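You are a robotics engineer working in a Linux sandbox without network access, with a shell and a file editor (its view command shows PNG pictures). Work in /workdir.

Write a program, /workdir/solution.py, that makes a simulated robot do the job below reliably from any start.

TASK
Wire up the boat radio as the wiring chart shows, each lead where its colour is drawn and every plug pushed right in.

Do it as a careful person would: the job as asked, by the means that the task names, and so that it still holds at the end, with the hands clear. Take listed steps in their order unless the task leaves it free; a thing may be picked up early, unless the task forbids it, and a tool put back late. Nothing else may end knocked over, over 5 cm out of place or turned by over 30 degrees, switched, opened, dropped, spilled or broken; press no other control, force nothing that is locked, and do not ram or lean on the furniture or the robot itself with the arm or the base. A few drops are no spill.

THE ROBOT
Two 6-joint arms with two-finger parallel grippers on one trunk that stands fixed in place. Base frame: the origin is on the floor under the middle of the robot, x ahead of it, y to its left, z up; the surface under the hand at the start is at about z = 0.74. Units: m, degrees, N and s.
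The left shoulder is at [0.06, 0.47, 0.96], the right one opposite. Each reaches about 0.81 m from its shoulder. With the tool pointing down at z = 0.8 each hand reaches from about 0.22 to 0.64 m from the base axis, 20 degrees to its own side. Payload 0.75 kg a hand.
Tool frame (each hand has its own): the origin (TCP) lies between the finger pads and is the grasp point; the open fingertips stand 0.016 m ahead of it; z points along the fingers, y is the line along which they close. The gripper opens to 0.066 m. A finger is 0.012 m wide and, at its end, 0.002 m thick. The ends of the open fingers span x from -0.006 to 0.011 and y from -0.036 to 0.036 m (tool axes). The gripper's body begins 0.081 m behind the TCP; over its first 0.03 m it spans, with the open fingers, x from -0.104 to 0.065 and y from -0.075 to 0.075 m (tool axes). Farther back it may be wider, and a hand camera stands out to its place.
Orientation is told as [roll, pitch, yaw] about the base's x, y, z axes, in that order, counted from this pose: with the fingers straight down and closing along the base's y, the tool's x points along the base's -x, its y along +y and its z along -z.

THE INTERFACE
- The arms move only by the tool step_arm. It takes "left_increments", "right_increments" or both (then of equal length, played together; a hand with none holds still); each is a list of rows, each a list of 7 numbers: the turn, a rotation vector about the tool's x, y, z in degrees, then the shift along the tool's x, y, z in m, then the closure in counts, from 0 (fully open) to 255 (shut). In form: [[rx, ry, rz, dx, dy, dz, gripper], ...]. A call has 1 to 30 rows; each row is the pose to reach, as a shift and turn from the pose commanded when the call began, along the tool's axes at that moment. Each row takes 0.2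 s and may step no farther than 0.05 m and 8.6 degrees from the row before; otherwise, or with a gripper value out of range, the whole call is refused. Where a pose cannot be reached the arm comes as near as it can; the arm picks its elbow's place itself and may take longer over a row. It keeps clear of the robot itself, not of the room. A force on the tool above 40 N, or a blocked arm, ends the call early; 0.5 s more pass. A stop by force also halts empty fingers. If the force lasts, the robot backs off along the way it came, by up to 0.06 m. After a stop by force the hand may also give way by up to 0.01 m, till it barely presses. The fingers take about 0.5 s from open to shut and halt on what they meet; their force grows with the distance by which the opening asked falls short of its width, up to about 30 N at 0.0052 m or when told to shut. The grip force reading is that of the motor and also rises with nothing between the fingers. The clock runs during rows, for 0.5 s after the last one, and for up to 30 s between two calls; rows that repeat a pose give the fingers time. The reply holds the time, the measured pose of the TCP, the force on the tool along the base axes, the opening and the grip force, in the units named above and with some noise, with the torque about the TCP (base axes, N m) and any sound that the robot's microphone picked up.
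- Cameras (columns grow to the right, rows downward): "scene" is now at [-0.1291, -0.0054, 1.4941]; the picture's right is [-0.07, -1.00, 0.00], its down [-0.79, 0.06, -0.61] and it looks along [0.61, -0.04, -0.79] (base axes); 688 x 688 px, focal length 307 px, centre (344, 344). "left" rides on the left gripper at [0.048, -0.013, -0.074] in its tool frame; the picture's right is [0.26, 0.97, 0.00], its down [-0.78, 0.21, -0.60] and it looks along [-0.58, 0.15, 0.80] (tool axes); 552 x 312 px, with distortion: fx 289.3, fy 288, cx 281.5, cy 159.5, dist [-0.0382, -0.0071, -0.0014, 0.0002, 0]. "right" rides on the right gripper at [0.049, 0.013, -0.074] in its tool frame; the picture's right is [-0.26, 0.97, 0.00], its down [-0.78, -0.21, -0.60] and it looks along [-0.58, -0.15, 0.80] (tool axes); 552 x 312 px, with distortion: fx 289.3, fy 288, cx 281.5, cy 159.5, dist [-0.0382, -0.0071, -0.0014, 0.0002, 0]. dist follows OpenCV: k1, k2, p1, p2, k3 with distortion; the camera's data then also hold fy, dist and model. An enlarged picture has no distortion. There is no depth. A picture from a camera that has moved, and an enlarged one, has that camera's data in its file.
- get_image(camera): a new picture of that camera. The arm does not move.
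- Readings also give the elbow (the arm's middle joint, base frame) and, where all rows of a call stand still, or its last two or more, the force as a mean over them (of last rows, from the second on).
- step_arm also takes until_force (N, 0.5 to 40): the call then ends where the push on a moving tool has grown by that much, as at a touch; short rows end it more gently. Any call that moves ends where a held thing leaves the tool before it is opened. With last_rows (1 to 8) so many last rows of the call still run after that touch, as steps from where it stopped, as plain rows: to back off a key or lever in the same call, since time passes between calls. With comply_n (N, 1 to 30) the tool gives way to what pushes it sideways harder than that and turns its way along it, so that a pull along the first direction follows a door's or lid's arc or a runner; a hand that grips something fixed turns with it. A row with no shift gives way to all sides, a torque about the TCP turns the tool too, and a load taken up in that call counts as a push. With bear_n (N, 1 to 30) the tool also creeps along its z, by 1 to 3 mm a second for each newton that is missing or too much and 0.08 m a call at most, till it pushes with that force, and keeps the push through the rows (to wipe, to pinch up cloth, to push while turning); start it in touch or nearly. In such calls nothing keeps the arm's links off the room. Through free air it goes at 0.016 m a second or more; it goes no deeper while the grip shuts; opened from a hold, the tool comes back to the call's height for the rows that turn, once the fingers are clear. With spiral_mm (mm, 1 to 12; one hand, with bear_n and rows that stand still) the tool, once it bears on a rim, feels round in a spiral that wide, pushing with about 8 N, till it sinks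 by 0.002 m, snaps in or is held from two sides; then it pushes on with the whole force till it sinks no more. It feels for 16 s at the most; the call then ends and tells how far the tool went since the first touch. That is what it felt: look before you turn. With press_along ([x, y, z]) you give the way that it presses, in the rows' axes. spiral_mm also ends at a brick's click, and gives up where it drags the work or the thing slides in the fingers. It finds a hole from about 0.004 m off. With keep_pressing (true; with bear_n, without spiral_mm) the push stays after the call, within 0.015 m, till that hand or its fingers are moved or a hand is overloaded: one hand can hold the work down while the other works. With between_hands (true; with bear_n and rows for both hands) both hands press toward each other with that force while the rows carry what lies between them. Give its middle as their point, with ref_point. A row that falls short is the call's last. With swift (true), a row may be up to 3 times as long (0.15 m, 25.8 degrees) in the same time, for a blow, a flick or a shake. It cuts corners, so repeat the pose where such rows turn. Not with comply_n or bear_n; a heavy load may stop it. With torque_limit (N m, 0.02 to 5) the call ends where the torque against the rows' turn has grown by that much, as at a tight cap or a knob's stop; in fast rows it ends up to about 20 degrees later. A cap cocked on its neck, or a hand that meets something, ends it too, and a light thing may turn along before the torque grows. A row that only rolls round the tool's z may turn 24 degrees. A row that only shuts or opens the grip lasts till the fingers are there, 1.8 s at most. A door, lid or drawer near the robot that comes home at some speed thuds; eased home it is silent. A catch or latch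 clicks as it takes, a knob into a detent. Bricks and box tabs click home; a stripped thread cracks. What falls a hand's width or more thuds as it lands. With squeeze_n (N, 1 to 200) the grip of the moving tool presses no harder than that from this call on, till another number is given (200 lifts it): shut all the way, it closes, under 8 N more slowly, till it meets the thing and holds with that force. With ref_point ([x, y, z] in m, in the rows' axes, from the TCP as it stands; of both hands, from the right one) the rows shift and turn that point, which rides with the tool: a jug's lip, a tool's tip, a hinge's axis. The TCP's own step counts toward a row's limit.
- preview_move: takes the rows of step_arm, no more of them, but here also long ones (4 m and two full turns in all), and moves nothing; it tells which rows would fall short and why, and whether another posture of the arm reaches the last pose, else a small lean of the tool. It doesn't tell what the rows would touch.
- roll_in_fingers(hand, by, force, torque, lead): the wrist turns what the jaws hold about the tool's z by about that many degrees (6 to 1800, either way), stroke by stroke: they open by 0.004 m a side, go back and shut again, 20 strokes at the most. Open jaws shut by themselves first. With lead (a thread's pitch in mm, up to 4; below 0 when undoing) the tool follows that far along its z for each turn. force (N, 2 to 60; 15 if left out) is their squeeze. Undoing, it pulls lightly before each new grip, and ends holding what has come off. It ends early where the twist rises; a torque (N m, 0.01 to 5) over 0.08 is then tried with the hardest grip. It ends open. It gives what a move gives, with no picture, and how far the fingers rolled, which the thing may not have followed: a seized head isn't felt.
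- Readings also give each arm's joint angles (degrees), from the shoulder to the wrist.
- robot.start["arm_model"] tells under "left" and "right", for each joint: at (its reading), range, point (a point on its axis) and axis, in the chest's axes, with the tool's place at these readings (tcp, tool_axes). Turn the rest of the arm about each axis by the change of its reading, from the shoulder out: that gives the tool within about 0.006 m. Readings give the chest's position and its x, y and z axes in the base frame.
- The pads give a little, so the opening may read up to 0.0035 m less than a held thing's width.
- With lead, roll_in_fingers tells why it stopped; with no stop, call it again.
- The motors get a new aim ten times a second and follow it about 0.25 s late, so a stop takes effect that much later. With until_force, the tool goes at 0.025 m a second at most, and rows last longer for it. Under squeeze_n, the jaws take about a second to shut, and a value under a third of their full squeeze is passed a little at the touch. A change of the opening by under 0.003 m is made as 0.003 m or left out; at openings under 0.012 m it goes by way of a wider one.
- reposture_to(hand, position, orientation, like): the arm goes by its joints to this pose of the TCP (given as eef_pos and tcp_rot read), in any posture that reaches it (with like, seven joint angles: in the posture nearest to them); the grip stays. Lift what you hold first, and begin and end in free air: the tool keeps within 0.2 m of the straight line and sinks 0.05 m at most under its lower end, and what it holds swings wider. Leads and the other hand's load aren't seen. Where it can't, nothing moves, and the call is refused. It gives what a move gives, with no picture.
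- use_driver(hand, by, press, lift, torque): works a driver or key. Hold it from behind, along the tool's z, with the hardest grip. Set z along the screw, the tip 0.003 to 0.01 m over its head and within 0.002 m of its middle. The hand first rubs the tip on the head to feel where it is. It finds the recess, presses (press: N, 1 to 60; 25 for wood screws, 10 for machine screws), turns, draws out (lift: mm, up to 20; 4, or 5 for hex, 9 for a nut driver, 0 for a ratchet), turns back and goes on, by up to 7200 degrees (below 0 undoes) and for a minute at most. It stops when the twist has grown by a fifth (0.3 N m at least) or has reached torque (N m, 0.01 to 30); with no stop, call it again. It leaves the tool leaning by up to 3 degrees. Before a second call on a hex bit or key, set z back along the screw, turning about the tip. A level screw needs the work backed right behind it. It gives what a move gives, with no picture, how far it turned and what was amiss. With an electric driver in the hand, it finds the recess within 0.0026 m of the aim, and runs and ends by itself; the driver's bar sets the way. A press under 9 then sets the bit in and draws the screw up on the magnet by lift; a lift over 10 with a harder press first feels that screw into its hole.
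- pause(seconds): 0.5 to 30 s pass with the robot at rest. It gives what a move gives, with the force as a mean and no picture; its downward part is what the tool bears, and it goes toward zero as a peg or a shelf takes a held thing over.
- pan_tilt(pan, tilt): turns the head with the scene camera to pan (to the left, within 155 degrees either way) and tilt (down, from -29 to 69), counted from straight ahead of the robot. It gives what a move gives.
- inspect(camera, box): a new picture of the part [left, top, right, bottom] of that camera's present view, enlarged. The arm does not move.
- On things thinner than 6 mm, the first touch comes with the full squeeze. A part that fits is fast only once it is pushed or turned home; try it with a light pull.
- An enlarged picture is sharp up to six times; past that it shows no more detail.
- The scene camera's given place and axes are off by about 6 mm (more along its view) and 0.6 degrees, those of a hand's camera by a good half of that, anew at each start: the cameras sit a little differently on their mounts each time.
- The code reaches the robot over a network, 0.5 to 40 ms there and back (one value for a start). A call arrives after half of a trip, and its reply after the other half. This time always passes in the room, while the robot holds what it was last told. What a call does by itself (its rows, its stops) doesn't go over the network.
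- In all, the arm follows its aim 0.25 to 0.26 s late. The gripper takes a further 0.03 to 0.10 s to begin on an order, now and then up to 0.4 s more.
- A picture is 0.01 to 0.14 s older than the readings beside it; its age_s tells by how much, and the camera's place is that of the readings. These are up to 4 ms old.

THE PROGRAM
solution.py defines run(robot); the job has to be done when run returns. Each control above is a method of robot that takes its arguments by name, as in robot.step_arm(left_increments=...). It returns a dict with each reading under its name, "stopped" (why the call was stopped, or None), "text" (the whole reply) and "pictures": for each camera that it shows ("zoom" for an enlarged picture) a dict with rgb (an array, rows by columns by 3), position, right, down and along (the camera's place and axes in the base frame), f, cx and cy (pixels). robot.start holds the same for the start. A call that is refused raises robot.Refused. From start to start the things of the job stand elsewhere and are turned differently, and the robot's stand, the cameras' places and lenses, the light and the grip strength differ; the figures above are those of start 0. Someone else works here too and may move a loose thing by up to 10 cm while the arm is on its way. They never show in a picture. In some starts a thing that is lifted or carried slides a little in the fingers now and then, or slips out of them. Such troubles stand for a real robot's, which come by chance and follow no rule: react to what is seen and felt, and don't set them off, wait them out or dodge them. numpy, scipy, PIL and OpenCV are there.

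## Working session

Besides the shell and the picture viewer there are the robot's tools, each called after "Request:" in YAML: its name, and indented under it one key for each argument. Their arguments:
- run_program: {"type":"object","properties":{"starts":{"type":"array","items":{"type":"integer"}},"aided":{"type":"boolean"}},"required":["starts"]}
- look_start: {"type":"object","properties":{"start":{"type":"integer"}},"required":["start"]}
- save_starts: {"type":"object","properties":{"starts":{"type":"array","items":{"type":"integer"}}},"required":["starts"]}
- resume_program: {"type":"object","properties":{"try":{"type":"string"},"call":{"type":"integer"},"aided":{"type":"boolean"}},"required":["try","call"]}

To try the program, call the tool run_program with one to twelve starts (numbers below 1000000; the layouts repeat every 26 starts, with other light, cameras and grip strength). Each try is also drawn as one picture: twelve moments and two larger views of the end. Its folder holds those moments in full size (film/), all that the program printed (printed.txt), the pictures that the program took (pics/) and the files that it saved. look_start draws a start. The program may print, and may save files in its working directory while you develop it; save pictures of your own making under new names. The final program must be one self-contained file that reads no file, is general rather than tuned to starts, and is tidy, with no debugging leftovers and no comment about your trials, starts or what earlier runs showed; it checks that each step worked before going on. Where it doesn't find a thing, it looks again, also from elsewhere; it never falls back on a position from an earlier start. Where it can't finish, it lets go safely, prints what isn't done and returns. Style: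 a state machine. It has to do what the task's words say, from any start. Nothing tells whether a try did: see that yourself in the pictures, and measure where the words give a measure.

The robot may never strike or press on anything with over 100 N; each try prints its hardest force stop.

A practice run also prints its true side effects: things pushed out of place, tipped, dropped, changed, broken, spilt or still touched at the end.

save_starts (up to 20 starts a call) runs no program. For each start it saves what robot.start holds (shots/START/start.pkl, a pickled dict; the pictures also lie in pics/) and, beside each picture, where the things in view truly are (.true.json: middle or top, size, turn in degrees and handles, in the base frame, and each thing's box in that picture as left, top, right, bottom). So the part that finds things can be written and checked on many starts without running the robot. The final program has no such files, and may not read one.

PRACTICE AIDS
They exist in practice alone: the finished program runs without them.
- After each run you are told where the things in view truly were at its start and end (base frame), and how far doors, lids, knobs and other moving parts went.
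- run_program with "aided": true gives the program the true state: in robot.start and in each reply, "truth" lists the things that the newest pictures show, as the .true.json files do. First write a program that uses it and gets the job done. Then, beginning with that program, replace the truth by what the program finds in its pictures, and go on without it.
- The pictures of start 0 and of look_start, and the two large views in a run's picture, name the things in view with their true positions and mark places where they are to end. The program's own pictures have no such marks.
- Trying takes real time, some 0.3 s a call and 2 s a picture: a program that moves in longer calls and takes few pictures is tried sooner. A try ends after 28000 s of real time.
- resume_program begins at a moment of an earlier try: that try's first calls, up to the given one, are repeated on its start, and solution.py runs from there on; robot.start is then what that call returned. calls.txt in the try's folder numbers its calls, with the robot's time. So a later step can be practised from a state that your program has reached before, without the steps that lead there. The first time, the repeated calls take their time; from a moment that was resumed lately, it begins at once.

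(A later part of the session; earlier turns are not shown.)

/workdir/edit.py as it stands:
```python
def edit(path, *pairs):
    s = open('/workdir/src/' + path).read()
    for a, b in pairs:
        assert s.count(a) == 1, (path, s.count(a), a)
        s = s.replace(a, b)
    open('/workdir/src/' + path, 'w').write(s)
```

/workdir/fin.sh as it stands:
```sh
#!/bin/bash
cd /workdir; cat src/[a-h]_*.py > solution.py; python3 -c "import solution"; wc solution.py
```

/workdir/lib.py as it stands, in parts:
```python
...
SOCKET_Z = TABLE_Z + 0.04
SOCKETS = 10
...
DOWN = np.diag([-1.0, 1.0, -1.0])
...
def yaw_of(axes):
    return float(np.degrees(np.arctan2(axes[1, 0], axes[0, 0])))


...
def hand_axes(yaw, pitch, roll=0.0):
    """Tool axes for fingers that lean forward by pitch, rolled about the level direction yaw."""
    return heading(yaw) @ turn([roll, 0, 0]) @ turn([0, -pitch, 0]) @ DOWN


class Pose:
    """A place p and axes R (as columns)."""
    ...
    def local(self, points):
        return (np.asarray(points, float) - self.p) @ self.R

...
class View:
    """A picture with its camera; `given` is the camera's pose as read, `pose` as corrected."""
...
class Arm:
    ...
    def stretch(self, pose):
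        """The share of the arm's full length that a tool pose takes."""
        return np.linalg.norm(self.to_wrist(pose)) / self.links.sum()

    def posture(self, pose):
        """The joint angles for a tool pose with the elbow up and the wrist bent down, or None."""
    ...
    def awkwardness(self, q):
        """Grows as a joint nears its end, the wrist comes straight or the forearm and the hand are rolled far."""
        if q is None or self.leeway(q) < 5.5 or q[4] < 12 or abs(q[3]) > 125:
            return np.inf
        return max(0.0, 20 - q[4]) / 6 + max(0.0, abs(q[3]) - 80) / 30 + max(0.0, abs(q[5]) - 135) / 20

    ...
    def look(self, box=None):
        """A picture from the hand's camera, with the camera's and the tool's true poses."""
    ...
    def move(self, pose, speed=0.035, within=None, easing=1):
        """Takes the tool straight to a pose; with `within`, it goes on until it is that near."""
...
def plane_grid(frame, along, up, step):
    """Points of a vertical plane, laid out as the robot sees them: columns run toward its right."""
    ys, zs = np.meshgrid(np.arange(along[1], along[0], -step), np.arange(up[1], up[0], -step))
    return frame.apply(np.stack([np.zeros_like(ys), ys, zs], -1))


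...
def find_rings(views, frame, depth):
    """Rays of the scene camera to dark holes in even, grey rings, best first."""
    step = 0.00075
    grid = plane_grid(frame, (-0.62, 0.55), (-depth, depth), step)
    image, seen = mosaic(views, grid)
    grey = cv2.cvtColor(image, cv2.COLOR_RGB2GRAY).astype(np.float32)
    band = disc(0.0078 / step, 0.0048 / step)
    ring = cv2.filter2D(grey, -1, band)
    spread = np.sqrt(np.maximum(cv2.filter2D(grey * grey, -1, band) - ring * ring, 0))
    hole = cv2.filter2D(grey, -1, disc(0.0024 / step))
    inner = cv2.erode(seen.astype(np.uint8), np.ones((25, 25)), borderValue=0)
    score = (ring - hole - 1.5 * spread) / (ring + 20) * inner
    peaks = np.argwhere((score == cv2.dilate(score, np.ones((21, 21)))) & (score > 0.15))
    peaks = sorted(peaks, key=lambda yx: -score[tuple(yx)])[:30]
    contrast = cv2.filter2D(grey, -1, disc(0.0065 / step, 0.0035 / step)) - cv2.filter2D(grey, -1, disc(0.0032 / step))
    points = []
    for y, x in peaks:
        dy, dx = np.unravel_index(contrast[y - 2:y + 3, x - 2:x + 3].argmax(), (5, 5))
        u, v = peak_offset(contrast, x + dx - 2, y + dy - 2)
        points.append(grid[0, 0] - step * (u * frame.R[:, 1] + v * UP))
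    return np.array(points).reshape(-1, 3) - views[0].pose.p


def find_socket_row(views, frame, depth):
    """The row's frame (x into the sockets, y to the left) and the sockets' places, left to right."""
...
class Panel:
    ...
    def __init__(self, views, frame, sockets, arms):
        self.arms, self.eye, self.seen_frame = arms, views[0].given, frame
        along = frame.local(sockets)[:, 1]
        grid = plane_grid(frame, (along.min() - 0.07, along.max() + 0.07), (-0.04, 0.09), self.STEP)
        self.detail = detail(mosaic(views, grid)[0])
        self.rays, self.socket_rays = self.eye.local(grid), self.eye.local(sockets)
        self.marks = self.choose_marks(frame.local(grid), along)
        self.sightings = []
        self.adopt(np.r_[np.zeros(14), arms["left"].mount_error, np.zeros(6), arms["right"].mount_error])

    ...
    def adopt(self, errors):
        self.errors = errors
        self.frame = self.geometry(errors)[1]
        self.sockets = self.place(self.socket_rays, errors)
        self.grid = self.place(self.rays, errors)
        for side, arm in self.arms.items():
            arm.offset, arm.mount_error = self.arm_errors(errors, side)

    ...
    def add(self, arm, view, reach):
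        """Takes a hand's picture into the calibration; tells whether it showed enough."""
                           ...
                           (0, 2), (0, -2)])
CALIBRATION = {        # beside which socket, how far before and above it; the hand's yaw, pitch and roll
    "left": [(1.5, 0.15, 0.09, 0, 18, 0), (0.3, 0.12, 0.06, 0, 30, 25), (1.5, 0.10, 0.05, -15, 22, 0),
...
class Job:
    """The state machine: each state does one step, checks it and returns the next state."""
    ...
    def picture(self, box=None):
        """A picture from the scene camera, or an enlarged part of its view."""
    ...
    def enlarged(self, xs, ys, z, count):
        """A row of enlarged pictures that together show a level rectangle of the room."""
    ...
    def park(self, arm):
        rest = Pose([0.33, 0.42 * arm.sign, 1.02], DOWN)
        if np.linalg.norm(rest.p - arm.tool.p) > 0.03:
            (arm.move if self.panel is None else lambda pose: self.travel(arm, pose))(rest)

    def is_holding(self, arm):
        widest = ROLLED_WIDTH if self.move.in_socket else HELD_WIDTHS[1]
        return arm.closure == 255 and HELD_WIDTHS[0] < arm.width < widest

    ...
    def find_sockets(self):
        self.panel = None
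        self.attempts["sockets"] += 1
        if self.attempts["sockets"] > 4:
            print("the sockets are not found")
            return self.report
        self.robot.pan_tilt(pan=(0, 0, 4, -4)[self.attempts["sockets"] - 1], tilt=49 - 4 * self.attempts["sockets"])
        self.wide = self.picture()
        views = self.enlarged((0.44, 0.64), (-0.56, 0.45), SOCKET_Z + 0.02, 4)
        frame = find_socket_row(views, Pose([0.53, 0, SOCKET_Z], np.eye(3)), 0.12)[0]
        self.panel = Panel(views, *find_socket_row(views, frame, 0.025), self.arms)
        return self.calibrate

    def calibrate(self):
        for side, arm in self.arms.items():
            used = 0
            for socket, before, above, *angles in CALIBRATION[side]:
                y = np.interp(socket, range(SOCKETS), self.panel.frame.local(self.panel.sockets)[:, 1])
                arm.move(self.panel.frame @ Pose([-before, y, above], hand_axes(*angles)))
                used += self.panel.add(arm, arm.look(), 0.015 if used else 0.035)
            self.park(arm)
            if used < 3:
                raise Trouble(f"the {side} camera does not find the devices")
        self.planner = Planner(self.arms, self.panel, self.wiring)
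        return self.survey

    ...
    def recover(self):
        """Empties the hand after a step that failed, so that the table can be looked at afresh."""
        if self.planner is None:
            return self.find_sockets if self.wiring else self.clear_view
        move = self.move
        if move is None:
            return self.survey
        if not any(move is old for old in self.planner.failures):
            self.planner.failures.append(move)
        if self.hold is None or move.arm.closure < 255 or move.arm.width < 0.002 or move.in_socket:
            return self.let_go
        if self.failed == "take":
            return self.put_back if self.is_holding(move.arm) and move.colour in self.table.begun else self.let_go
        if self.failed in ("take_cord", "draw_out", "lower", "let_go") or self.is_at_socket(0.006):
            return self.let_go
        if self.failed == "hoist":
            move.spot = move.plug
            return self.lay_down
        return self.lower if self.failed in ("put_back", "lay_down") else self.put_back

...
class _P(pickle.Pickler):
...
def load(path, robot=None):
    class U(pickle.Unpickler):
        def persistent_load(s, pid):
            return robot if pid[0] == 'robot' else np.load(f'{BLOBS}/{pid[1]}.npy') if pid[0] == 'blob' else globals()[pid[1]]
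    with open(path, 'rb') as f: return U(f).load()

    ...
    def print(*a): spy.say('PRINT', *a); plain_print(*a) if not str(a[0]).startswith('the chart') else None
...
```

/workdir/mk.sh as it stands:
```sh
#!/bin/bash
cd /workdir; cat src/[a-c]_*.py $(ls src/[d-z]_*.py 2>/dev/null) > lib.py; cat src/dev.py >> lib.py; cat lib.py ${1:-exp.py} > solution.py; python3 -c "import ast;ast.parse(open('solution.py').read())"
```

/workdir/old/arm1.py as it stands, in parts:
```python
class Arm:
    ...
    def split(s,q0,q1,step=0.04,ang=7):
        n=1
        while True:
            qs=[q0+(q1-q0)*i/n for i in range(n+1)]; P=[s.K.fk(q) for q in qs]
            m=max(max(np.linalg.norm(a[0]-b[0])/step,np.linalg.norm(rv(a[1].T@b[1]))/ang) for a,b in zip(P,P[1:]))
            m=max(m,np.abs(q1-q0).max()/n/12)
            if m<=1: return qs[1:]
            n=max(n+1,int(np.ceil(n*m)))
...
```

```bash
cd /workdir && python3 - <<'E'
import json,glob,pickle,numpy as np
for s in sorted(int(x.split('/')[-1]) for x in glob.glob('shots/*')):
    d=json.load(open(f'shots/{s}/pics/000_scene.true.json'))
    out=[]
    for t in d['things']:
        if 'plug' in t['name'] or 'lead' in t['name']: continue
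        out.append((t['name'][:14],t.get('centre',t.get('top'))[:2]))
    st=pickle.load(open(f'shots/{s}/start.pkl','rb'))
    print(s,out[:4],st['chest position'])
E
```

```text
0 [] [-0.0001, 0.0001, 0.9601]
1 [] [0.0, 0.0001, 0.9602]
2 [] [-0.0001, 0.0001, 0.96]
3 [] [-0.0, 0.0001, 0.9599]
4 [] [0.0, -0.0002, 0.96]
5 [] [-0.0001, -0.0002, 0.96]
6 [] [-0.0002, -0.0, 0.9601]
7 [('wiring chart', [0.774, 0.024])] [-0.0001, 0.0001, 0.9599]
8 [] [0.0002, 0.0001, 0.9601]
9 [] [0.0001, 0.0001, 0.9601]
10 [] [-0.0, 0.0001, 0.96]
11 [] [-0.0, 0.0002, 0.96]
12 [] [0.0001, -0.0, 0.9598]
13 [] [-0.0001, 0.0, 0.9598]
14 [] [0.0001, 0.0, 0.96]
15 [] [0.0, -0.0, 0.9598]
16 [('wiring chart', [0.77, -0.038])] [-0.0001, -0.0001, 0.9602]
17 [] [0.0, -0.0001, 0.96]
18 [] [-0.0001, 0.0, 0.96]
19 [] [-0.0001, -0.0001, 0.9598]
20 [] [-0.0001, 0.0001, 0.9599]
21 [] [-0.0001, 0.0, 0.9602]
22 [('wiring chart', [0.759, -0.062])] [0.0, -0.0, 0.9601]
23 [] [0.0001, 0.0001, 0.96]
24 [('wiring chart', [0.77, -0.149])] [0.0, 0.0, 0.9602]
25 [('wiring chart', [0.785, -0.117])] [-0.0001, 0.0, 0.9601]
49 [] [-0.0, 0.0002, 0.9599]
75 [] [0.0, -0.0001, 0.9599]
52023 [] [0.0, 0.0001, 0.9599]
52049 [] [0.0001, 0.0001, 0.9598]
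```

```bash
cd /workdir && ./mk.sh && ./fin.sh >/dev/null && cat > t40.py <<'E'
import sys,glob,json,os; sys.path.insert(0,'.')
from lib import *
from multiprocessing import Pool
np.set_printoptions(precision=3,suppress=True,linewidth=160)
def pic(path):
    d=json.load(open(path+'.json')); d['rgb']=cv2.imread(path+'.png')[...,::-1]; return d
def one(r):
    z=sorted(int(os.path.basename(f)[:-9]) for f in glob.glob(r+'/pics/*_zoom.png'))
    g=[n for n in z if all(n+k in z for k in range(4))]
    if not g: return None
    views=[View(pic(f'{r}/pics/{n:03d}_zoom')) for n in range(g[0],g[0]+4)]
    try:
        frame,row=find_socket_row(views,Pose([0.53, 0, SOCKET_Z], np.eye(3)),0.12)
        n=len(find_rings(views,frame,0.025))
        frame,row=find_socket_row(views,frame,0.025)
    except Exception as e: return r,str(e)
    s=int(r.split('start')[1])
    return s%26,s,round(frame.p[0],3),round(yaw_of(frame.R),1),row[[0,-1],1],n
if __name__=='__main__':
    seen={}
    for r in sorted(glob.glob('runs/*_start*')):
        if glob.glob(r+'/pics/013_zoom.png') or glob.glob(r+'/pics/015_zoom.png'): seen[r.split('start')[1]]=r
    with Pool(4) as p: res=[x for x in p.map(one,list(seen.values())) if x]
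    for x in sorted(res,key=lambda x:(str(type(x[0])),x[0],x[1])): print(*x)
E
python3 t40.py
```

```text
0 26 0.543 -0.4 [ 0.301 -0.423] 10
0 2002 0.531 -0.0 [ 0.285 -0.431] 10
0 2808 0.517 0.2 [ 0.293 -0.426] 10
1 1 0.509 0.2 [ 0.304 -0.401] 10
1 53 0.496 -0.1 [ 0.302 -0.404] 10
1 10011 0.519 0.0 [ 0.296 -0.42 ] 10
1 30005 0.514 0.6 [ 0.304 -0.415] 10
2 2 0.527 -0.4 [ 0.289 -0.425] 10
2 80 0.509 0.3 [ 0.297 -0.412] 10
2 2602 0.518 -0.0 [ 0.288 -0.422] 10
2 39990 0.506 -0.3 [ 0.297 -0.404] 10
3 3 0.529 -0.4 [ 0.302 -0.428] 10
3 107 0.538 -0.1 [ 0.299 -0.429] 10
3 8011 0.515 0.7 [ 0.3   -0.417] 10
3 30033 0.522 -0.1 [ 0.303 -0.421] 10
4 4 0.529 0.0 [ 0.297 -0.421] 10
4 134 0.521 -0.8 [ 0.303 -0.413] 10
4 2630 0.517 0.6 [ 0.283 -0.435] 10
4 30060 0.511 1.2 [ 0.279 -0.435] 10
5 5 0.522 -0.5 [ 0.299 -0.418] 10
5 161 0.511 -0.4 [ 0.289 -0.42 ] 10
5 2839 0.537 0.0 [ 0.299 -0.433] 10
5 6011 0.524 0.3 [ 0.294 -0.414] 10
5 40019 0.518 1.0 [ 0.297 -0.418] 10
6 6 0.521 -0.6 [ 0.291 -0.422] 10
6 32 0.507 -0.3 [ 0.304 -0.403] 10
6 58 0.502 0.6 [ 0.303 -0.407] 10
6 4010 0.515 -0.7 [ 0.292 -0.421] 10
6 30088 0.529 -0.2 [ 0.288 -0.428] 10
7 7 0.511 -0.0 [ 0.289 -0.423] 10
7 33 0.517 -0.4 [ 0.291 -0.416] 10
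7 85 0.519 -0.0 [ 0.307 -0.409] 10
7 2659 0.534 -0.2 [ 0.295 -0.421] 10
7 30115 0.501 0.3 [ 0.293 -0.411] 10
8 8 0.518 1.1 [ 0.294 -0.416] 10
8 34 0.514 -0.2 [ 0.292 -0.425] 10
8 2686 0.518 -0.1 [ 0.287 -0.426] 10
8 30142 0.524 0.4 [ 0.297 -0.419] 10
9 9 0.516 0.4 [ 0.283 -0.433] 10
9 139 0.519 0.9 [ 0.287 -0.43 ] 10
9 2713 0.515 -0.1 [ 0.296 -0.418] 10
9 40049 0.51 0.3 [ 0.286 -0.418] 10
10 10 0.521 -0.5 [ 0.292 -0.424] 10
10 36 0.531 0.1 [ 0.303 -0.432] 10
10 166 0.514 -0.2 [ 0.282 -0.439] 10
10 2740 0.519 0.2 [ 0.301 -0.405] 10
10 30170 0.519 0.2 [ 0.297 -0.416] 10
11 11 0.521 0.2 [ 0.307 -0.408] 10
11 37 0.529 -1.2 [ 0.302 -0.417] 10
11 193 0.525 -0.4 [ 0.287 -0.428] 10
11 2767 0.518 0.4 [ 0.291 -0.429] 10
11 40077 0.514 0.3 [ 0.29  -0.422] 10
12 12 0.516 0.1 [ 0.299 -0.419] 10
12 220 0.515 0.1 [ 0.296 -0.414] 10
12 30198 0.509 0.6 [ 0.285 -0.42 ] 10
13 13 0.525 0.3 [ 0.296 -0.416] 10
13 247 0.52 0.1 [ 0.294 -0.416] 10
13 1001 0.528 -0.6 [ 0.302 -0.424] 10
13 30225 0.52 0.3 [ 0.278 -0.433] 10
14 14 0.511 -0.6 [ 0.288 -0.42 ] 10
14 274 0.53 -0.4 [ 0.299 -0.424] 10
14 2874 0.51 0.2 [ 0.287 -0.433] 10
14 11012 0.515 1.1 [ 0.291 -0.427] 10
15 15 0.52 -0.7 [ 0.292 -0.417] 10
15 301 0.521 -0.9 [ 0.3  -0.42] 10
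15 2797 0.534 0.5 [ 0.303 -0.417] 10
15 40107 0.507 -0.1 [ 0.302 -0.413] 10
16 16 0.503 -0.5 [ 0.305 -0.404] 10
16 328 0.531 -0.9 [ 0.295 -0.412] 10
16 9012 0.513 -0.7 [ 0.302 -0.408] 10
16 30254 0.529 -1.0 [ 0.309 -0.41 ] 10
17 17 0.517 0.3 [ 0.303 -0.418] 10
17 3007 0.512 0.2 [ 0.283 -0.422] 10
17 30281 0.507 -0.2 [ 0.3   -0.408] 10
18 18 0.516 -0.4 [ 0.289 -0.425] 10
18 7012 0.526 0.1 [ 0.299 -0.41 ] 10
18 30308 0.509 0.6 [ 0.29  -0.425] 10
19 19 0.505 0.3 [ 0.29  -0.418] 10
19 5011 0.524 0.7 [ 0.29  -0.428] 10
19 40137 0.503 1.0 [ 0.294 -0.423] 10
20 20 0.515 -0.5 [ 0.292 -0.428] 10
21 21 0.522 -0.1 [ 0.288 -0.436] 10
22 22 0.53 0.7 [ 0.296 -0.422] 10
23 23 0.521 0.9 [ 0.403 -0.316] 10
24 24 0.523 0.4 [ 0.311 -0.404] 10
25 25 0.519 0.2 [ 0.302 -0.415] 10
runs/020_start0 only 8 sockets are in sight
runs/032_start35 only 0 sockets are in sight
runs/033_start112 only 0 sockets are in sight
runs/033_start355 only 7 sockets are in sight
```

View /workdir/runs/041_start23/pics/012_scene.png

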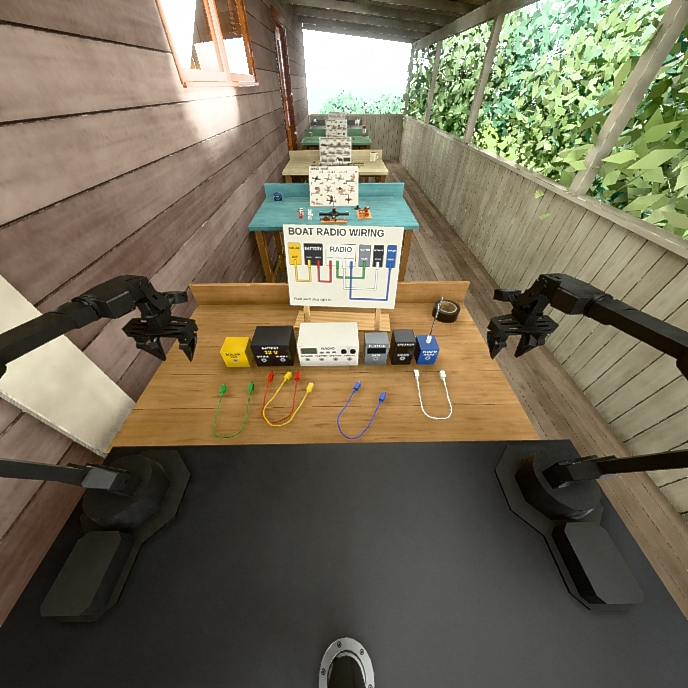

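```bash
cd /workdir && python3 - <<'E'
import json
for s in (23,49,75,52023,52049,22,24):
    d=json.load(open(f'shots/{s}/pics/000_scene.true.json'))
    print(s,[(t['name'][0],t['centre'][:2]) for t in d['things'] if 'plug' in t['name']])
E
cat src/e_table.py | sed -n 1,110p; cat src/f_chart.py; cat src/dev.py; cat exp.py
```

```text
23 [('y', [0.468, 0.199]), ('y', [0.416, 0.114]), ('r', [0.464, 0.261]), ('r', [0.466, 0.164]), ('g', [0.414, 0.418]), ('g', [0.421, 0.322]), ('w', [0.471, -0.273]), ('w', [0.464, -0.369]), ('b', [0.419, -0.052]), ('b', [0.372, -0.136])]
49 [('y', [0.468, 0.199]), ('y', [0.416, 0.114]), ('r', [0.464, 0.261]), ('r', [0.466, 0.164]), ('g', [0.414, 0.418]), ('g', [0.421, 0.322]), ('w', [0.471, -0.273]), ('w', [0.465, -0.369]), ('b', [0.419, -0.052]), ('b', [0.372, -0.136])]
75 [('y', [0.468, 0.199]), ('y', [0.416, 0.114]), ('r', [0.464, 0.261]), ('r', [0.466, 0.164]), ('g', [0.414, 0.418]), ('g', [0.421, 0.322]), ('w', [0.471, -0.273]), ('w', [0.464, -0.369]), ('b', [0.419, -0.052]), ('b', [0.372, -0.136])]
52023 [('y', [0.468, 0.199]), ('y', [0.416, 0.114]), ('r', [0.464, 0.261]), ('r', [0.466, 0.164]), ('g', [0.414, 0.418]), ('g', [0.421, 0.322]), ('w', [0.471, -0.273]), ('w', [0.464, -0.369]), ('b', [0.419, -0.052]), ('b', [0.372, -0.136])]
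52049 [('y', [0.468, 0.199]), ('y', [0.416, 0.114]), ('r', [0.464, 0.261]), ('r', [0.466, 0.164]), ('g', [0.414, 0.418]), ('g', [0.421, 0.322]), ('w', [0.471, -0.273]), ('w', [0.464, -0.369]), ('b', [0.419, -0.052]), ('b', [0.372, -0.136])]
22 [('y', [0.444, -0.105]), ('y', [0.443, -0.201]), ('r', [0.395, 0.175]), ('r', [0.408, 0.08]), ('g', [0.404, 0.335]), ('g', [0.399, 0.239]), ('w', [0.441, -0.346]), ('w', [0.479, -0.435]), ('b', [0.377, -0.177]), ('b', [0.387, -0.276])]
24 [('y', [0.402, -0.024]), ('y', [0.398, -0.12]), ('r', [0.38, 0.126]), ('r', [0.388, 0.03]), ('g', [0.405, 0.296]), ('g', [0.391, 0.2]), ('w', [0.489, -0.386]), ('w', [0.429, -0.46]), ('b', [0.478, -0.141]), ('b', [0.47, -0.236])]


# ---------------------------------------------------------------- the leads on the table

COLOURS = ("yellow", "red", "green", "white", "blue")
PLUG_Z = TABLE_Z + PLUG_HALF[2]
CORD_LENGTH, CORD_RADIUS = 0.38, 0.0025
GAP_BIAS = {"yellow": 4e-4, "red": 0.0, "green": 1e-4, "white": -4e-4, "blue": -1.5e-4}     # how a seated plug looks
WOOD = np.array([170.0, 120.0, 70.0])
SWATCHES = (("yellow", (255, 208, 45)), ("yellow", (200, 150, 25)), ("yellow", (250, 220, 100)),
            ("red", (210, 50, 35)), ("red", (230, 85, 65)), ("green", (35, 148, 58)), ("green", (75, 150, 70)),
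            ("blue", (45, 105, 215)), ("blue", (70, 110, 175)), ("white", (255, 250, 250)), ("white", (195, 175, 150)),
            (None, WOOD), (None, (215, 160, 100)), (None, (110, 70, 30)), (None, (90, 70, 50)), (None, (45, 45, 50)))


def classify(rgb, wood):
    """For each colour the index in COLOURS, or -1 for anything else; wood is the table's colour there."""
    def traits(colour):
        return np.concatenate([chroma(colour), 0.16 * np.log(np.sum(colour, -1, keepdims=True) + 20.0)], -1)
    seen = traits(np.asarray(rgb, np.float32) * (WOOD / np.maximum(wood, 10)).astype(np.float32))
    nearest = np.argmin([((seen - traits(swatch)) ** 2).sum(-1) for _, swatch in SWATCHES], axis=0)
    return np.array([COLOURS.index(name) if name else -1 for name, _ in SWATCHES])[nearest]


def cord_between(a, b):
    """Points along the likely course of a cord between two plugs."""
    ends = [plug.apply([SLEEVE[:, 0].min(), 0, 0]) for plug in (a, b)]
    t = np.linspace(0, 1, 60)[:, None]
    for reach in np.arange(0.05, 0.26, 0.01):
        course = ((1 - t) ** 3 * ends[0] + 3 * (1 - t) ** 2 * t * (ends[0] - reach * a.R[:, 0])
                  + 3 * (1 - t) * t ** 2 * (ends[1] - reach * b.R[:, 0]) + t ** 3 * ends[1])
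        if np.linalg.norm(np.diff(course, axis=0), axis=1).sum() > CORD_LENGTH:
            break
    return np.vstack([a.p, course, b.p])


class Table:
    """What the scene camera shows of the leads: a map from above, the loose plugs and the filled sockets."""

    STEP = 0.001

    def __init__(self, views, panel, wiring, seats, tried=()):
        self.views, self.frame, self.eye, self.wiring = views, panel.frame, views[0].pose.p, wiring
        first, last = panel.frame.local(panel.sockets[[0, -1]])[:, 1]
        self.corner = np.array([-0.008, first + 0.21])
        xs, ys = np.meshgrid(np.arange(self.corner[0], -0.32, -self.STEP),
                             np.arange(self.corner[1], last - 0.17, -self.STEP), indexing="ij")
        self.grid = self.frame.apply(np.stack([xs, ys, np.full_like(xs, PLUG_Z - SOCKET_Z)], -1))
        image, seen = mosaic(views, self.grid)
        wood = np.ma.median(np.ma.array(image, mask=np.dstack([~seen] * 3))[20:260], axis=0)
        self.wood = median_filter(wood.filled(np.median(image[seen], axis=0)), (81, 1), mode="nearest")
        self.labels = np.where(seen, classify(image, self.wood), -1)
        self.masks = {colour: cv2.morphologyEx((self.labels == k).astype(np.uint8), cv2.MORPH_OPEN, np.ones((3, 3))) > 0
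                      for k, colour in enumerate(COLOURS)}
        self.gaps = {k: self.gap_at(seat, wiring[k]) for k, seat in seats.items()
                     if self.is_filled(seat, wiring[k], k in tried)}
        self.stiff = np.reshape([seats[k].ahead(x).p for k in self.gaps for x in (-0.035, -0.025, -0.015, 0)], (-1, 3))
        self.begun = {wiring[k] for k in self.gaps}
        self.hanging = self.taken_by(self.begun) & (xs > -0.12)
        self.loose = []
        for colour in COLOURS:
            self.loose += [(colour, plug) for plug in self.find_plugs(colour)[:self.unseen()[colour]]]

    def unseen(self):
        """How many plugs of each colour are not accounted for."""
        seen = [self.wiring[k] for k in self.gaps] + [colour for colour, _ in self.loose]
        return Counter(self.wiring) - Counter(seen)

    def plugs_of(self, colour):
        """The loose plugs of one colour."""
        return [plug for name, plug in self.loose if name == colour]

    def add_plugs(self, other):
        """Takes over the missing plugs that another view of the table shows."""
        for colour, plug in other.loose:
            if self.unseen()[colour] and all(apart(plug.p, known.p) > 0.02 for known in self.plugs_of(colour)):
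                self.loose.append((colour, plug))

    def pixels(self, points):
        """Column and row of the map at which points of the room show."""
        flat = meet_plane(self.eye, np.asarray(points) - self.eye, PLUG_Z * UP, UP)
        return ((self.corner - self.frame.local(flat)[..., :2]) / self.STEP)[..., ::-1]

    def lookup(self, chart, points):
        u, v = np.moveaxis(np.round(self.pixels(points)).astype(int), -1, 0)
        return chart[np.clip(v, 0, chart.shape[0] - 1), np.clip(u, 0, chart.shape[1] - 1)]

    def best_view(self, point):
        return min(self.views, key=lambda view: np.abs(view.project(point) - np.array(view.rgb.shape[1::-1]) / 2).max())

    def silhouette(self, plug, corner, shape):
        mask = np.zeros(shape, np.uint8)
        for part in (BODY, SLEEVE, np.vstack([hoop(-0.025, 0.0025), hoop(-0.034, 0.0025)])):
            hull = cv2.convexHull(np.round((self.pixels(plug.apply(part)) - corner) * 8).astype(np.int32))
            cv2.fillConvexPoly(mask, hull, 1, shift=3)
        return mask

    def find_plugs(self, colour):
        """The poses of the plugs of one colour that lie on the table, the surest first."""
        own = (self.labels == COLOURS.index(colour)).astype(np.float32)
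        bare = (self.labels < 0).astype(np.float32)
        density = cv2.GaussianBlur(cv2.filter2D(own, -1, disc(9)), (0, 0), 2)
        peaks = np.argwhere((density == cv2.dilate(density, np.ones((15, 15)))) & (density > 0.45))
        own, bare = np.pad(own, 60), np.pad(bare, 60)
        found = []
        for v, u in sorted(peaks, key=lambda vu: -density[tuple(vu)])[:8]:
            guesses = []
            for yaw in range(0, 360, 12):
                inside = self.silhouette(Pose(self.grid[v, u], heading(yaw)), [u - 42, v - 42], (85, 85))
                around = cv2.dilate(inside, disc(5).astype(bool).astype(np.uint8)) - cv2.dilate(inside, np.ones((3, 3)))


# ---------------------------------------------------------------- the wiring chart

def ink_of(tint):
    """The colour of a stroke, given as shares of the paper's red, green and blue; None for black ink."""
    hue = cv2.cvtColor(np.float32([[tint]]), cv2.COLOR_RGB2HSV)[0, 0, 0]
    return min(HUES, key=lambda ink: abs(wrap(hue - HUES[ink][0]))) if np.ptp(tint) > 0.25 else None


def leads_across(line, darkness):
    """The leads that a line across the chart cuts, left to right; a white one is drawn as its two edges."""
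    edges = np.flatnonzero(np.diff(np.r_[False, line.min(1) < darkness, False])).reshape(-1, 2)
    strokes = [(a, b, ink_of(line[(a + b - 1) // 2])) for a, b in edges if b - a < len(line) / 25]
    inked = [(a, b) for a, b, ink in strokes if ink]
    if not inked:
        return ()
    width = np.median([b - a for a, b in inked])
    leads, edge = [], None
    for a, b, ink in strokes:
        if ink:
            leads.append(ink)
        elif edge is not None and 0.5 * width < b - edge < 1.6 * width:
            leads.append("white")
            a = None
        edge = None if ink else a
    return tuple(leads)


def read_chart(view):
    """The colour drawn at each socket, left to right, or None if the picture does not show it surely."""
    image = (view.rgb / np.maximum(np.percentile(view.rgb, 97, axis=(0, 1)), 1)).astype(np.float32)
    size = image.shape[1] // 25 | 1
    paper = cv2.blur(cv2.morphologyEx(image, cv2.MORPH_CLOSE, np.ones((1, size))), (3, 3))
    is_paper = (paper.min(-1) > 0.6) & (paper.min(-1) > 0.7 * paper.max(-1))
    tints = cv2.blur(np.where(is_paper[..., None], image / np.maximum(paper, 0.1), 1).astype(np.float32), (1, 3))
    votes = Counter()
    for slope in (-0.12, -0.06, 0.0, 0.06, 0.12):
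        level = cv2.warpAffine(tints, np.float32([[1, 0, 0], [slope, 1, -slope * image.shape[1] / 2]]),
                               image.shape[1::-1], borderValue=(1, 1, 1))
        readings = (leads_across(line, darkness) for line in level[::2] for darkness in (0.72, 0.8, 0.87))
        votes.update(leads for leads in readings if sorted(leads) == sorted(COLOURS * 2))
    for leads, count in votes.most_common(1):
        if count >= 8 and count > 0.8 * sum(votes.values()):
            return leads
    return None


# ---------------------------------------------------------------- dev harness
import pickle, time, traceback, os, io, hashlib, zlib, copy
np.set_printoptions(precision=4, suppress=True, linewidth=200)
BLOBS = '/workdir/blobs'


class Spy:
    def __init__(s, robot):
        s.robot, s.start, s.Refused = robot, robot.start, robot.Refused
        s.log = []; s.truth = robot.start.get('truth'); s.t = 0; s.notes = []; s.base = 0; s.lines = []; s.job = None; s.state = ''
    def __getattr__(s, name):
        if name.startswith('__'): raise AttributeError(name)
        def call(**k):
            r = getattr(s.robot, name)(**k)
            if r.get('truth'): s.truth = r['truth']
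            s.t = r.get('time_s', s.t)
            keep = {a: b for a, b in r.items() if a not in ('pictures', 'truth')}
            s.log.append((name, k, keep))
            if r.get('stopped'): s.say('STOP', r['stopped'])
            if 'sound' in r and r['sound']: s.say('SOUND', r['sound'])
            return r
        return call
    @property
    def n(s): return s.base + len(s.log)
    def say(s, *a):
        with open('trace.txt', 'a') as f: f.write('%4d %6.1f %s\n' % (s.n, s.t, ' '.join(map(str, a))))
    def plugs(s, col): return [t for t in (s.truth or []) if t['name'] == col + ' radio plug']
    def save(s): dump((s.log, s.notes), 'log.pkl')


class _P(pickle.Pickler):
    def persistent_id(s, o):
        if isinstance(o, Spy): return ('robot',)
        if isinstance(o, type) and globals().get(o.__name__) is o and o.__module__ == __name__: return ('class', o.__name__)
        if isinstance(o, np.ndarray) and o.nbytes > 100000:
            key = hashlib.md5(o.tobytes()).hexdigest() + str(o.shape[0])
            path = f'{BLOBS}/{key}.npy'
            if not os.path.exists(path):
                os.makedirs(BLOBS, exist_ok=True); np.save(path, o)
            return ('blob', key)
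        return None

def dump(o, path):
    with open(path, 'wb') as f: _P(f, protocol=4).dump(o)

def load(path, robot=None):
    class U(pickle.Unpickler):
        def persistent_load(s, pid):
            return robot if pid[0] == 'robot' else np.load(f'{BLOBS}/{pid[1]}.npy') if pid[0] == 'blob' else globals()[pid[1]]
    with open(path, 'rb') as f: return U(f).load()

def true_pose(t):
    return Pose(t['centre'], heading(t['yaw'] + 90))

def mm(v): return (np.asarray(v) * 1000).round(1)

def show(m):
    return (f"{m.cost:.1f} {m.colour} {m.plug.p[:2].round(3)} yaw{yaw_of(m.plug.R):.0f} {m.arm.side} lean{np.degrees(np.arccos(-m.grip.R[2,2])):.0f}{'B' if m.grip.R[1,1]<0 else ''} land{m.landing} -> "
            + (f"S{m.socket}{' RESEAT' * m.in_socket}" if m.socket is not None else f"{m.spot.p[:2].round(2)} yaw{yaw_of(m.spot.R):.0f}") + ('' if m.tail is None else f" tail{m.tail[:2].round(2)}"))

STATES = 'clear_view read_chart find_sockets calibrate survey look_closer choose take take_cord draw_out hoist lay_down line_up enter push_home let_go recover put_back lower report'.split()

def slim(job):
    j = copy.copy(job)
    for k in STATES: j.__dict__.pop(k, None)
    return j

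def dev_run(robot, resume=None, stop_after=None, script=None, inject=None):
    global fit_plug, print
    spy = Spy(robot); plain_fit = fit_plug; plain_print = print
    def fit(view, colour, guess, doubt, reach, shown=None):
        plug, share = plain_fit(view, colour, guess, doubt, reach, shown)
        if hasattr(view, 'tool') and spy.job.move is not None:
            job = spy.job; ts = spy.plugs(job.move.colour)
            t = min(ts, key=lambda t: np.linalg.norm(np.array(t['centre']) - plug.p)) if ts else None
            spy.notes.append(dict(kind='fit', state=spy.state, n=spy.n, view=copy.copy(view), guess=guess, doubt=doubt, reach=reach, plug=plug, share=share, truth=t,
                                  colour=job.move.colour, hold=job.hold, side=job.move.arm.side, socket=job.move.socket, width=job.move.arm.width))
            d = guess.inverse() @ plug
            spy.say('  fit share %.2f moved' % share, mm(d.p), turn_of(d.R).round(1), 'w %.1f' % (job.move.arm.width * 1000), *(['vs truth', mm(plug.p - t['centre']), round(wrap(yaw_of(plug.R) - t['yaw'] - 90), 1), round(90 + np.degrees(np.arcsin(plug.R[2, 0])) - t['tilt'], 1)] if t else []))
        return plug, share
    fit_plug = fit
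    def print(*a): spy.say('PRINT', *a); plain_print(*a) if not str(a[0]).startswith('the chart') else None
    plain_shove = Job.shove
    def shove(job, *a, **k):
        r = plain_shove(job, *a, **k); arm = job.move.arm
        spy.say('  shove %.0f N' % a[1][1], 'at', mm(job.target.local((arm.tool @ job.hold).apply([PIN_TIP, 0, 0])) - [0.015, 0, 0]), 'F', arm.force.round(0), 'w %.1f' % (arm.width * 1000))
        return r
    Job.shove = shove
    plain_locate = Panel.locate
    def locate(panel, view, reach):
        before = view.pose; r = plain_locate(panel, view, reach); job = spy.job
        if job.target is not None: spy.say('  locate', len(r[0]), 'shift', mm(job.target.local((before @ view.pose.inverse() @ job.target).p)))
        return r
    Panel.locate = locate
    if resume:
        spy.base = resume[1]; job = load('/workdir/%s/ck_%d.pkl' % resume, spy)
    else: job = Job(spy)
    spy.job = job; count = [0]
    def step(state):
        spy.state = job.first_state = state.__name__
        if spy.state in ('survey', 'choose', 'line_up', 'enter', 'recover', 'report'): dump(slim(job), 'ck_%d.pkl' % spy.n)
        spy.say(spy.state.replace('_cord', ' CORD'), show(job.move) if spy.state.startswith('take') else '')
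        t0 = time.process_time()
        try: nxt = state()
        except (Trouble, spy.Refused): raise
        except Exception: spy.say(traceback.format_exc()); raise
        if spy.state == 'choose' and time.process_time() - t0 > 6: spy.say('  SLOW choose %.1f' % (time.process_time() - t0))
        if spy.state == 'calibrate': spy.say('  frame', mm(job.panel.frame.p), round(yaw_of(job.panel.frame.R), 2), mm(job.panel.sockets[[0, 4, 9]]).tolist())
        if spy.state == 'survey':
            spy.say('  gaps', ' '.join('%d:%.1f' % (k, g * 1000) for k, g in job.table.gaps.items()), 'loose', ''.join(c[0] for c, _ in job.table.loose), 'cpu %.1f' % (time.process_time() - t0))
            if spy.truth: spy.say('  true', ' '.join('%s%.0f%s' % (t['name'][0], 505 - t['centre'][0] * 1000, '' if abs(t['tilt'] - 90) < 2 and abs(t['yaw'] + 90) < 2 else '(%.0f,%.0f)' % (t['yaw'] + 90, t['tilt'] - 90)) for t in sorted(spy.truth, key=lambda t: -t['centre'][1]) if t['name'].endswith('plug') and t['centre'][2] > 0.77))
            spy.notes.append(dict(kind='survey', n=spy.n, truth=spy.truth, views=job.table.views))
            count[0] += 1
            if stop_after and count[0] > stop_after: dump(slim(job), 'ck_%d.pkl' % spy.n); return None
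        return nxt
    def traced(name):
        plain = getattr(job, name)
        def state(): return step(plain)
        state.__name__ = name
        return state
    first = getattr(job, 'first_state', 'clear_view')
    for name in STATES: setattr(job, name, traced(name))
    job.clear_view = getattr(job, first)
    if inject: inject(job, spy)
    try: script(job, spy) if script else job.run()
    except Exception: spy.say(traceback.format_exc()); raise
    finally: spy.save()
def run(robot): dev_run(robot)
```

```bash
cd /workdir && cp -r src old/v8_src_backup 2>/dev/null; python3 - <<'E'
from edit import edit
edit('c_panel.py',('plane_grid(frame, (-0.62, 0.55), (-depth, depth), step)','plane_grid(frame, (-0.62, 0.62), (-depth, depth), step)'))
edit('h_job.py',
('''        rest = Pose([0.33, 0.42 * arm.sign, 1.02], DOWN)
''','''        """Takes an arm out of the scene camera's way; higher each time that the sockets have to be sought again."""
        rest = Pose([0.33, 0.42 * arm.sign, 1.02 + 0.04 * self.attempts["sockets"]], DOWN)
'''),
('''        self.panel = None
        self.attempts["sockets"] += 1
        if self.attempts["sockets"] > 4:
            print("the sockets are not found")
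            return self.report
        self.robot.pan_tilt(pan=(0, 0, 4, -4)[self.attempts["sockets"] - 1], tilt=49 - 4 * self.attempts["sockets"])
        self.wide = self.picture()
        views = self.enlarged((0.44, 0.64), (-0.56, 0.45), SOCKET_Z + 0.02, 4)
''','''        if self.attempts["sockets"] >= len(HEAD_POSES):
            print("the sockets are not found")
            return self.report
        for arm in self.arms.values():
            self.park(arm)
        self.panel = None
        pan, tilt = HEAD_POSES[self.attempts["sockets"]]
        self.robot.pan_tilt(pan=pan, tilt=tilt)
        self.wide = self.picture()
        views = self.enlarged((0.44, 0.64), (-0.56, 0.56), SOCKET_Z + 0.02, 4)
'''),
('''            used = 0
            for socket, before, above, *angles in CALIBRATION[side]:
                y = np.interp(socket, range(SOCKETS), self.panel.frame.local(self.panel.sockets)[:, 1])
                arm.move(self.panel.frame @ Pose([-before, y, above], hand_axes(*angles)))
                used += self.panel.add(arm, arm.look(), 0.015 if used else 0.035)
''','''            used = 0
            for pose in filter(None, (self.lookout(arm, *place) for place in CALIBRATION[side])):
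                arm.move(pose)
                used += self.panel.add(arm, arm.look(), 0.015 if used else 0.035)
'''),
('''    def is_holding(self, arm):
''','''    def lookout(self, arm, socket, before, above, *angles):
        """A tool pose before a socket, or as little toward the arm's own side as brings it in reach; or None."""
        y = np.interp(socket, range(SOCKETS), self.panel.frame.local(self.panel.sockets)[:, 1])
        poses = (self.panel.frame @ Pose([-before, y + aside * arm.sign, above], hand_axes(*angles))
                 for aside in np.arange(0.0, 0.25, 0.02))
        return next((pose for pose in poses if arm.stretch(pose) < 0.975 and arm.posture(pose) is not None), None)

    def is_holding(self, arm):
'''),
('''        if self.planner is None:
            return self.find_sockets if self.wiring else self.clear_view
''','''        if self.planner is None:
            self.attempts["sockets"] += self.wiring is not None
            return self.find_sockets if self.wiring else self.clear_view
'''),
('''CALIBRATION = {  ''','''HEAD_POSES = ((0, 45), (0, 41), (4, 37), (-4, 33))      # pan and tilt for one look at the sockets after the other
CALIBRATION = {  '''),
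)
edit('c_panel.py',
('''self.adopt(np.r_[np.zeros(14), arms["left"].mount_error, np.zeros(6), arms["right"].mount_error])''',
 '''self.adopt(np.r_[np.zeros(14), arms["left"].finger_error, np.zeros(6), arms["right"].finger_error])'''))
E
./mk.sh && cat > t41.py <<'E'
import sys,glob,json; sys.path.insert(0,'.')
from lib import *
class R: pass
r=R(); r.start=pickle.load(open('shots/23/start.pkl','rb')); r.Refused=KeyError
job=Job(r)
class P: pass
for dx,dy in ((0,0),(0.02,0.015),(0.02,-0.015),(0,0.1),(0,-0.1),(0.05,0),(-0.05,0)):
    p=P(); p.frame=Pose([0.52+dx,0,0.78],np.eye(3)); p.sockets=np.array([[0.52+dx,y+dy,0.78] for y in (.295,.19,.12,.028,-.024,-.076,-.128,-.225,-.325,-.42)]); job.panel=p
    for side,arm in job.arms.items():
        out=[]
        for place in CALIBRATION[side]:
            pose=job.lookout(arm,*place); y=np.interp(place[0],range(10),p.sockets[:,1])
            out.append(None if pose is None else f'{pose.p[1]-y:+.2f}/{arm.stretch(pose):.3f}/{arm.awkwardness(arm.posture(pose)):.1f}')
        print(dx,dy,side,out)
for side,arm in job.arms.items():
    print([arm.posture(Pose([0.33,0.42*arm.sign,1.02+0.04*k],DOWN)).round(0) for k in range(5)])
E
python3 t41.py
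```

```text
0 0 left ['+0.00/0.682/0.0', '+0.00/0.611/0.0', '+0.00/0.687/0.0', '+0.00/0.826/0.0', '+0.00/0.786/0.0', '+0.00/0.877/0.0']
0 0 right ['+0.00/0.566/0.0', '+0.00/0.428/0.0', '+0.00/0.606/0.0', '+0.00/0.739/0.0', '+0.00/0.735/0.0', '+0.00/0.843/0.0']
0.02 0.015 left ['+0.00/0.685/0.0', '+0.00/0.615/0.0', '+0.00/0.693/0.0', '+0.00/0.825/0.0', '+0.00/0.785/0.0', '+0.00/0.866/0.0']
0.02 0.015 right ['+0.00/0.606/0.0', '+0.00/0.463/0.0', '+0.00/0.647/0.0', '+0.00/0.779/0.0', '+0.00/0.774/0.0', '+0.00/0.878/0.0']
0.02 -0.015 left ['+0.00/0.721/0.0', '+0.00/0.652/0.0', '+0.00/0.727/0.0', '+0.00/0.865/0.0', '+0.00/0.825/0.0', '+0.00/0.912/0.0']
0.02 -0.015 right ['+0.00/0.576/0.0', '+0.00/0.461/0.0', '+0.00/0.614/0.0', '+0.00/0.742/0.0', '+0.00/0.735/0.1', '+0.00/0.833/0.0']
0 0.1 left ['+0.00/0.567/0.0', '+0.00/0.499/0.0', '+0.00/0.581/0.0', '+0.00/0.695/0.0', '+0.00/0.654/1.0', '+0.00/0.726/0.0']
0 0.1 right ['+0.00/0.682/0.0', '+0.00/0.466/inf', '+0.00/0.732/0.0', '+0.00/0.874/0.0', '+0.00/0.874/0.0', '-0.02/0.966/0.0']
0 -0.1 left ['+0.00/0.815/0.0', '+0.00/0.744/0.0', '+0.00/0.813/0.0', '+0.00/0.967/0.0', '+0.00/0.929/0.0', '+0.04/0.969/0.0']
0 -0.1 right ['+0.00/0.481/0.0', '+0.00/0.452/0.0', '+0.00/0.504/0.0', '+0.00/0.619/0.0', '+0.00/0.609/inf', '+0.00/0.693/0.0']
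0.05 0 left ['+0.00/0.735/0.0', '+0.00/0.668/0.0', '+0.00/0.746/0.0', '+0.00/0.874/0.0', '+0.00/0.834/0.0', '+0.00/0.909/0.0']
0.05 0 right ['+0.00/0.629/0.0', '+0.00/0.510/0.0', '+0.00/0.667/0.0', '+0.00/0.793/0.0', '+0.00/0.786/0.0', '+0.00/0.877/0.0']
-0.05 0 left ['+0.00/0.636/0.0', '+0.00/0.561/0.0', '+0.00/0.633/0.0', '+0.00/0.783/0.0', '+0.00/0.744/0.0', '+0.00/0.851/0.0']
-0.05 0 right ['+0.00/0.510/0.0', '+0.00/0.347/0.1', '+0.00/0.551/0.0', '+0.00/0.691/0.0', '+0.00/0.690/0.0', '+0.00/0.816/0.0']
[array([ 11., -15., 114.,   0.,  81.,  10.]), array([ 11., -16., 107.,   0.,  89.,  10.]), array([ 11., -16.,  99.,   0.,  97.,  10.]), array([ 11., -14.,  90.,   0., 104.,  10.]), array([ 11., -12.,  79.,   0., 112.,  10.])]
[array([ 10., -15., 114.,   0.,  81.,  10.]), array([ 10., -16., 107.,   0.,  89.,  10.]), array([ 10., -16.,  99.,   0.,  97.,  10.]), array([ 10., -14.,  90.,   0., 104.,  10.]), array([ 10., -12.,  79.,   0., 112.,  10.])]
```

```bash
cd /workdir && python3 - <<'E'
from edit import edit
edit('h_job.py',
('''        """A tool pose before a socket, or as little toward the arm's own side as brings it in reach; or None."""
''','''        """A tool pose before a socket, or as little to one side of it as suits the arm; or None."""
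'''),
('''        poses = (self.panel.frame @ Pose([-before, y + aside * arm.sign, above], hand_axes(*angles))
                 for aside in np.arange(0.0, 0.25, 0.02))
        return next((pose for pose in poses if arm.stretch(pose) < 0.975 and arm.posture(pose) is not None), None)
''','''        poses = (self.panel.frame @ Pose([-before, y + aside, above], hand_axes(*angles))
                 for aside in sorted(np.linspace(-0.2, 0.2, 21), key=abs))
        return next((pose for pose in poses if arm.stretch(pose) < 0.93 and arm.awkwardness(arm.posture(pose)) < 0.5),
                    None)
'''))
E
./mk.sh && python3 t41.py
```

```text
0 0 left ['+0.00/0.682/0.0', '+0.00/0.611/0.0', '+0.00/0.687/0.0', '+0.00/0.826/0.0', '+0.00/0.786/0.0', '+0.00/0.877/0.0']
0 0 right ['+0.00/0.566/0.0', '+0.00/0.428/0.0', '+0.00/0.606/0.0', '+0.00/0.739/0.0', '+0.00/0.735/0.0', '+0.00/0.843/0.0']
0.02 0.015 left ['+0.00/0.685/0.0', '+0.00/0.615/0.0', '+0.00/0.693/0.0', '+0.00/0.825/0.0', '+0.00/0.785/0.0', '+0.00/0.866/0.0']
0.02 0.015 right ['+0.00/0.606/0.0', '+0.00/0.463/0.0', '+0.00/0.647/0.0', '+0.00/0.779/0.0', '+0.00/0.774/0.0', '+0.00/0.878/0.0']
0.02 -0.015 left ['+0.00/0.721/0.0', '+0.00/0.652/0.0', '+0.00/0.727/0.0', '+0.00/0.865/0.0', '+0.00/0.825/0.0', '+0.00/0.912/0.0']
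0.02 -0.015 right ['+0.00/0.576/0.0', '+0.00/0.461/0.0', '+0.00/0.614/0.0', '+0.00/0.742/0.0', '+0.00/0.735/0.1', '+0.00/0.833/0.0']
0 0.1 left ['+0.00/0.567/0.0', '+0.00/0.499/0.0', '+0.00/0.581/0.0', '+0.00/0.695/0.0', '-0.04/0.706/0.2', '+0.00/0.726/0.0']
0 0.1 right ['+0.00/0.682/0.0', '-0.06/0.436/0.4', '+0.00/0.732/0.0', '+0.00/0.874/0.0', '+0.00/0.874/0.0', '-0.06/0.904/0.0']
0 -0.1 left ['+0.00/0.815/0.0', '+0.00/0.744/0.0', '+0.00/0.813/0.0', '+0.04/0.910/0.0', '+0.00/0.929/0.0', '+0.08/0.907/0.0']
0 -0.1 right ['+0.00/0.481/0.0', '+0.00/0.452/0.0', '+0.00/0.504/0.0', '+0.00/0.619/0.0', '+0.08/0.708/0.2', '+0.00/0.693/0.0']
0.05 0 left ['+0.00/0.735/0.0', '+0.00/0.668/0.0', '+0.00/0.746/0.0', '+0.00/0.874/0.0', '+0.00/0.834/0.0', '+0.00/0.909/0.0']
0.05 0 right ['+0.00/0.629/0.0', '+0.00/0.510/0.0', '+0.00/0.667/0.0', '+0.00/0.793/0.0', '+0.00/0.786/0.0', '+0.00/0.877/0.0']
-0.05 0 left ['+0.00/0.636/0.0', '+0.00/0.561/0.0', '+0.00/0.633/0.0', '+0.00/0.783/0.0', '+0.00/0.744/0.0', '+0.00/0.851/0.0']
-0.05 0 right ['+0.00/0.510/0.0', '+0.00/0.347/0.1', '+0.00/0.551/0.0', '+0.00/0.691/0.0', '+0.00/0.690/0.0', '+0.00/0.816/0.0']
[array([ 11., -15., 114.,   0.,  81.,  10.]), array([ 11., -16., 107.,   0.,  89.,  10.]), array([ 11., -16.,  99.,   0.,  97.,  10.]), array([ 11., -14.,  90.,   0., 104.,  10.]), array([ 11., -12.,  79.,   0., 112.,  10.])]
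[array([ 10., -15., 114.,   0.,  81.,  10.]), array([ 10., -16., 107.,   0.,  89.,  10.]), array([ 10., -16.,  99.,   0.,  97.,  10.]), array([ 10., -14.,  90.,   0., 104.,  10.]), array([ 10., -12.,  79.,   0., 112.,  10.])]
```

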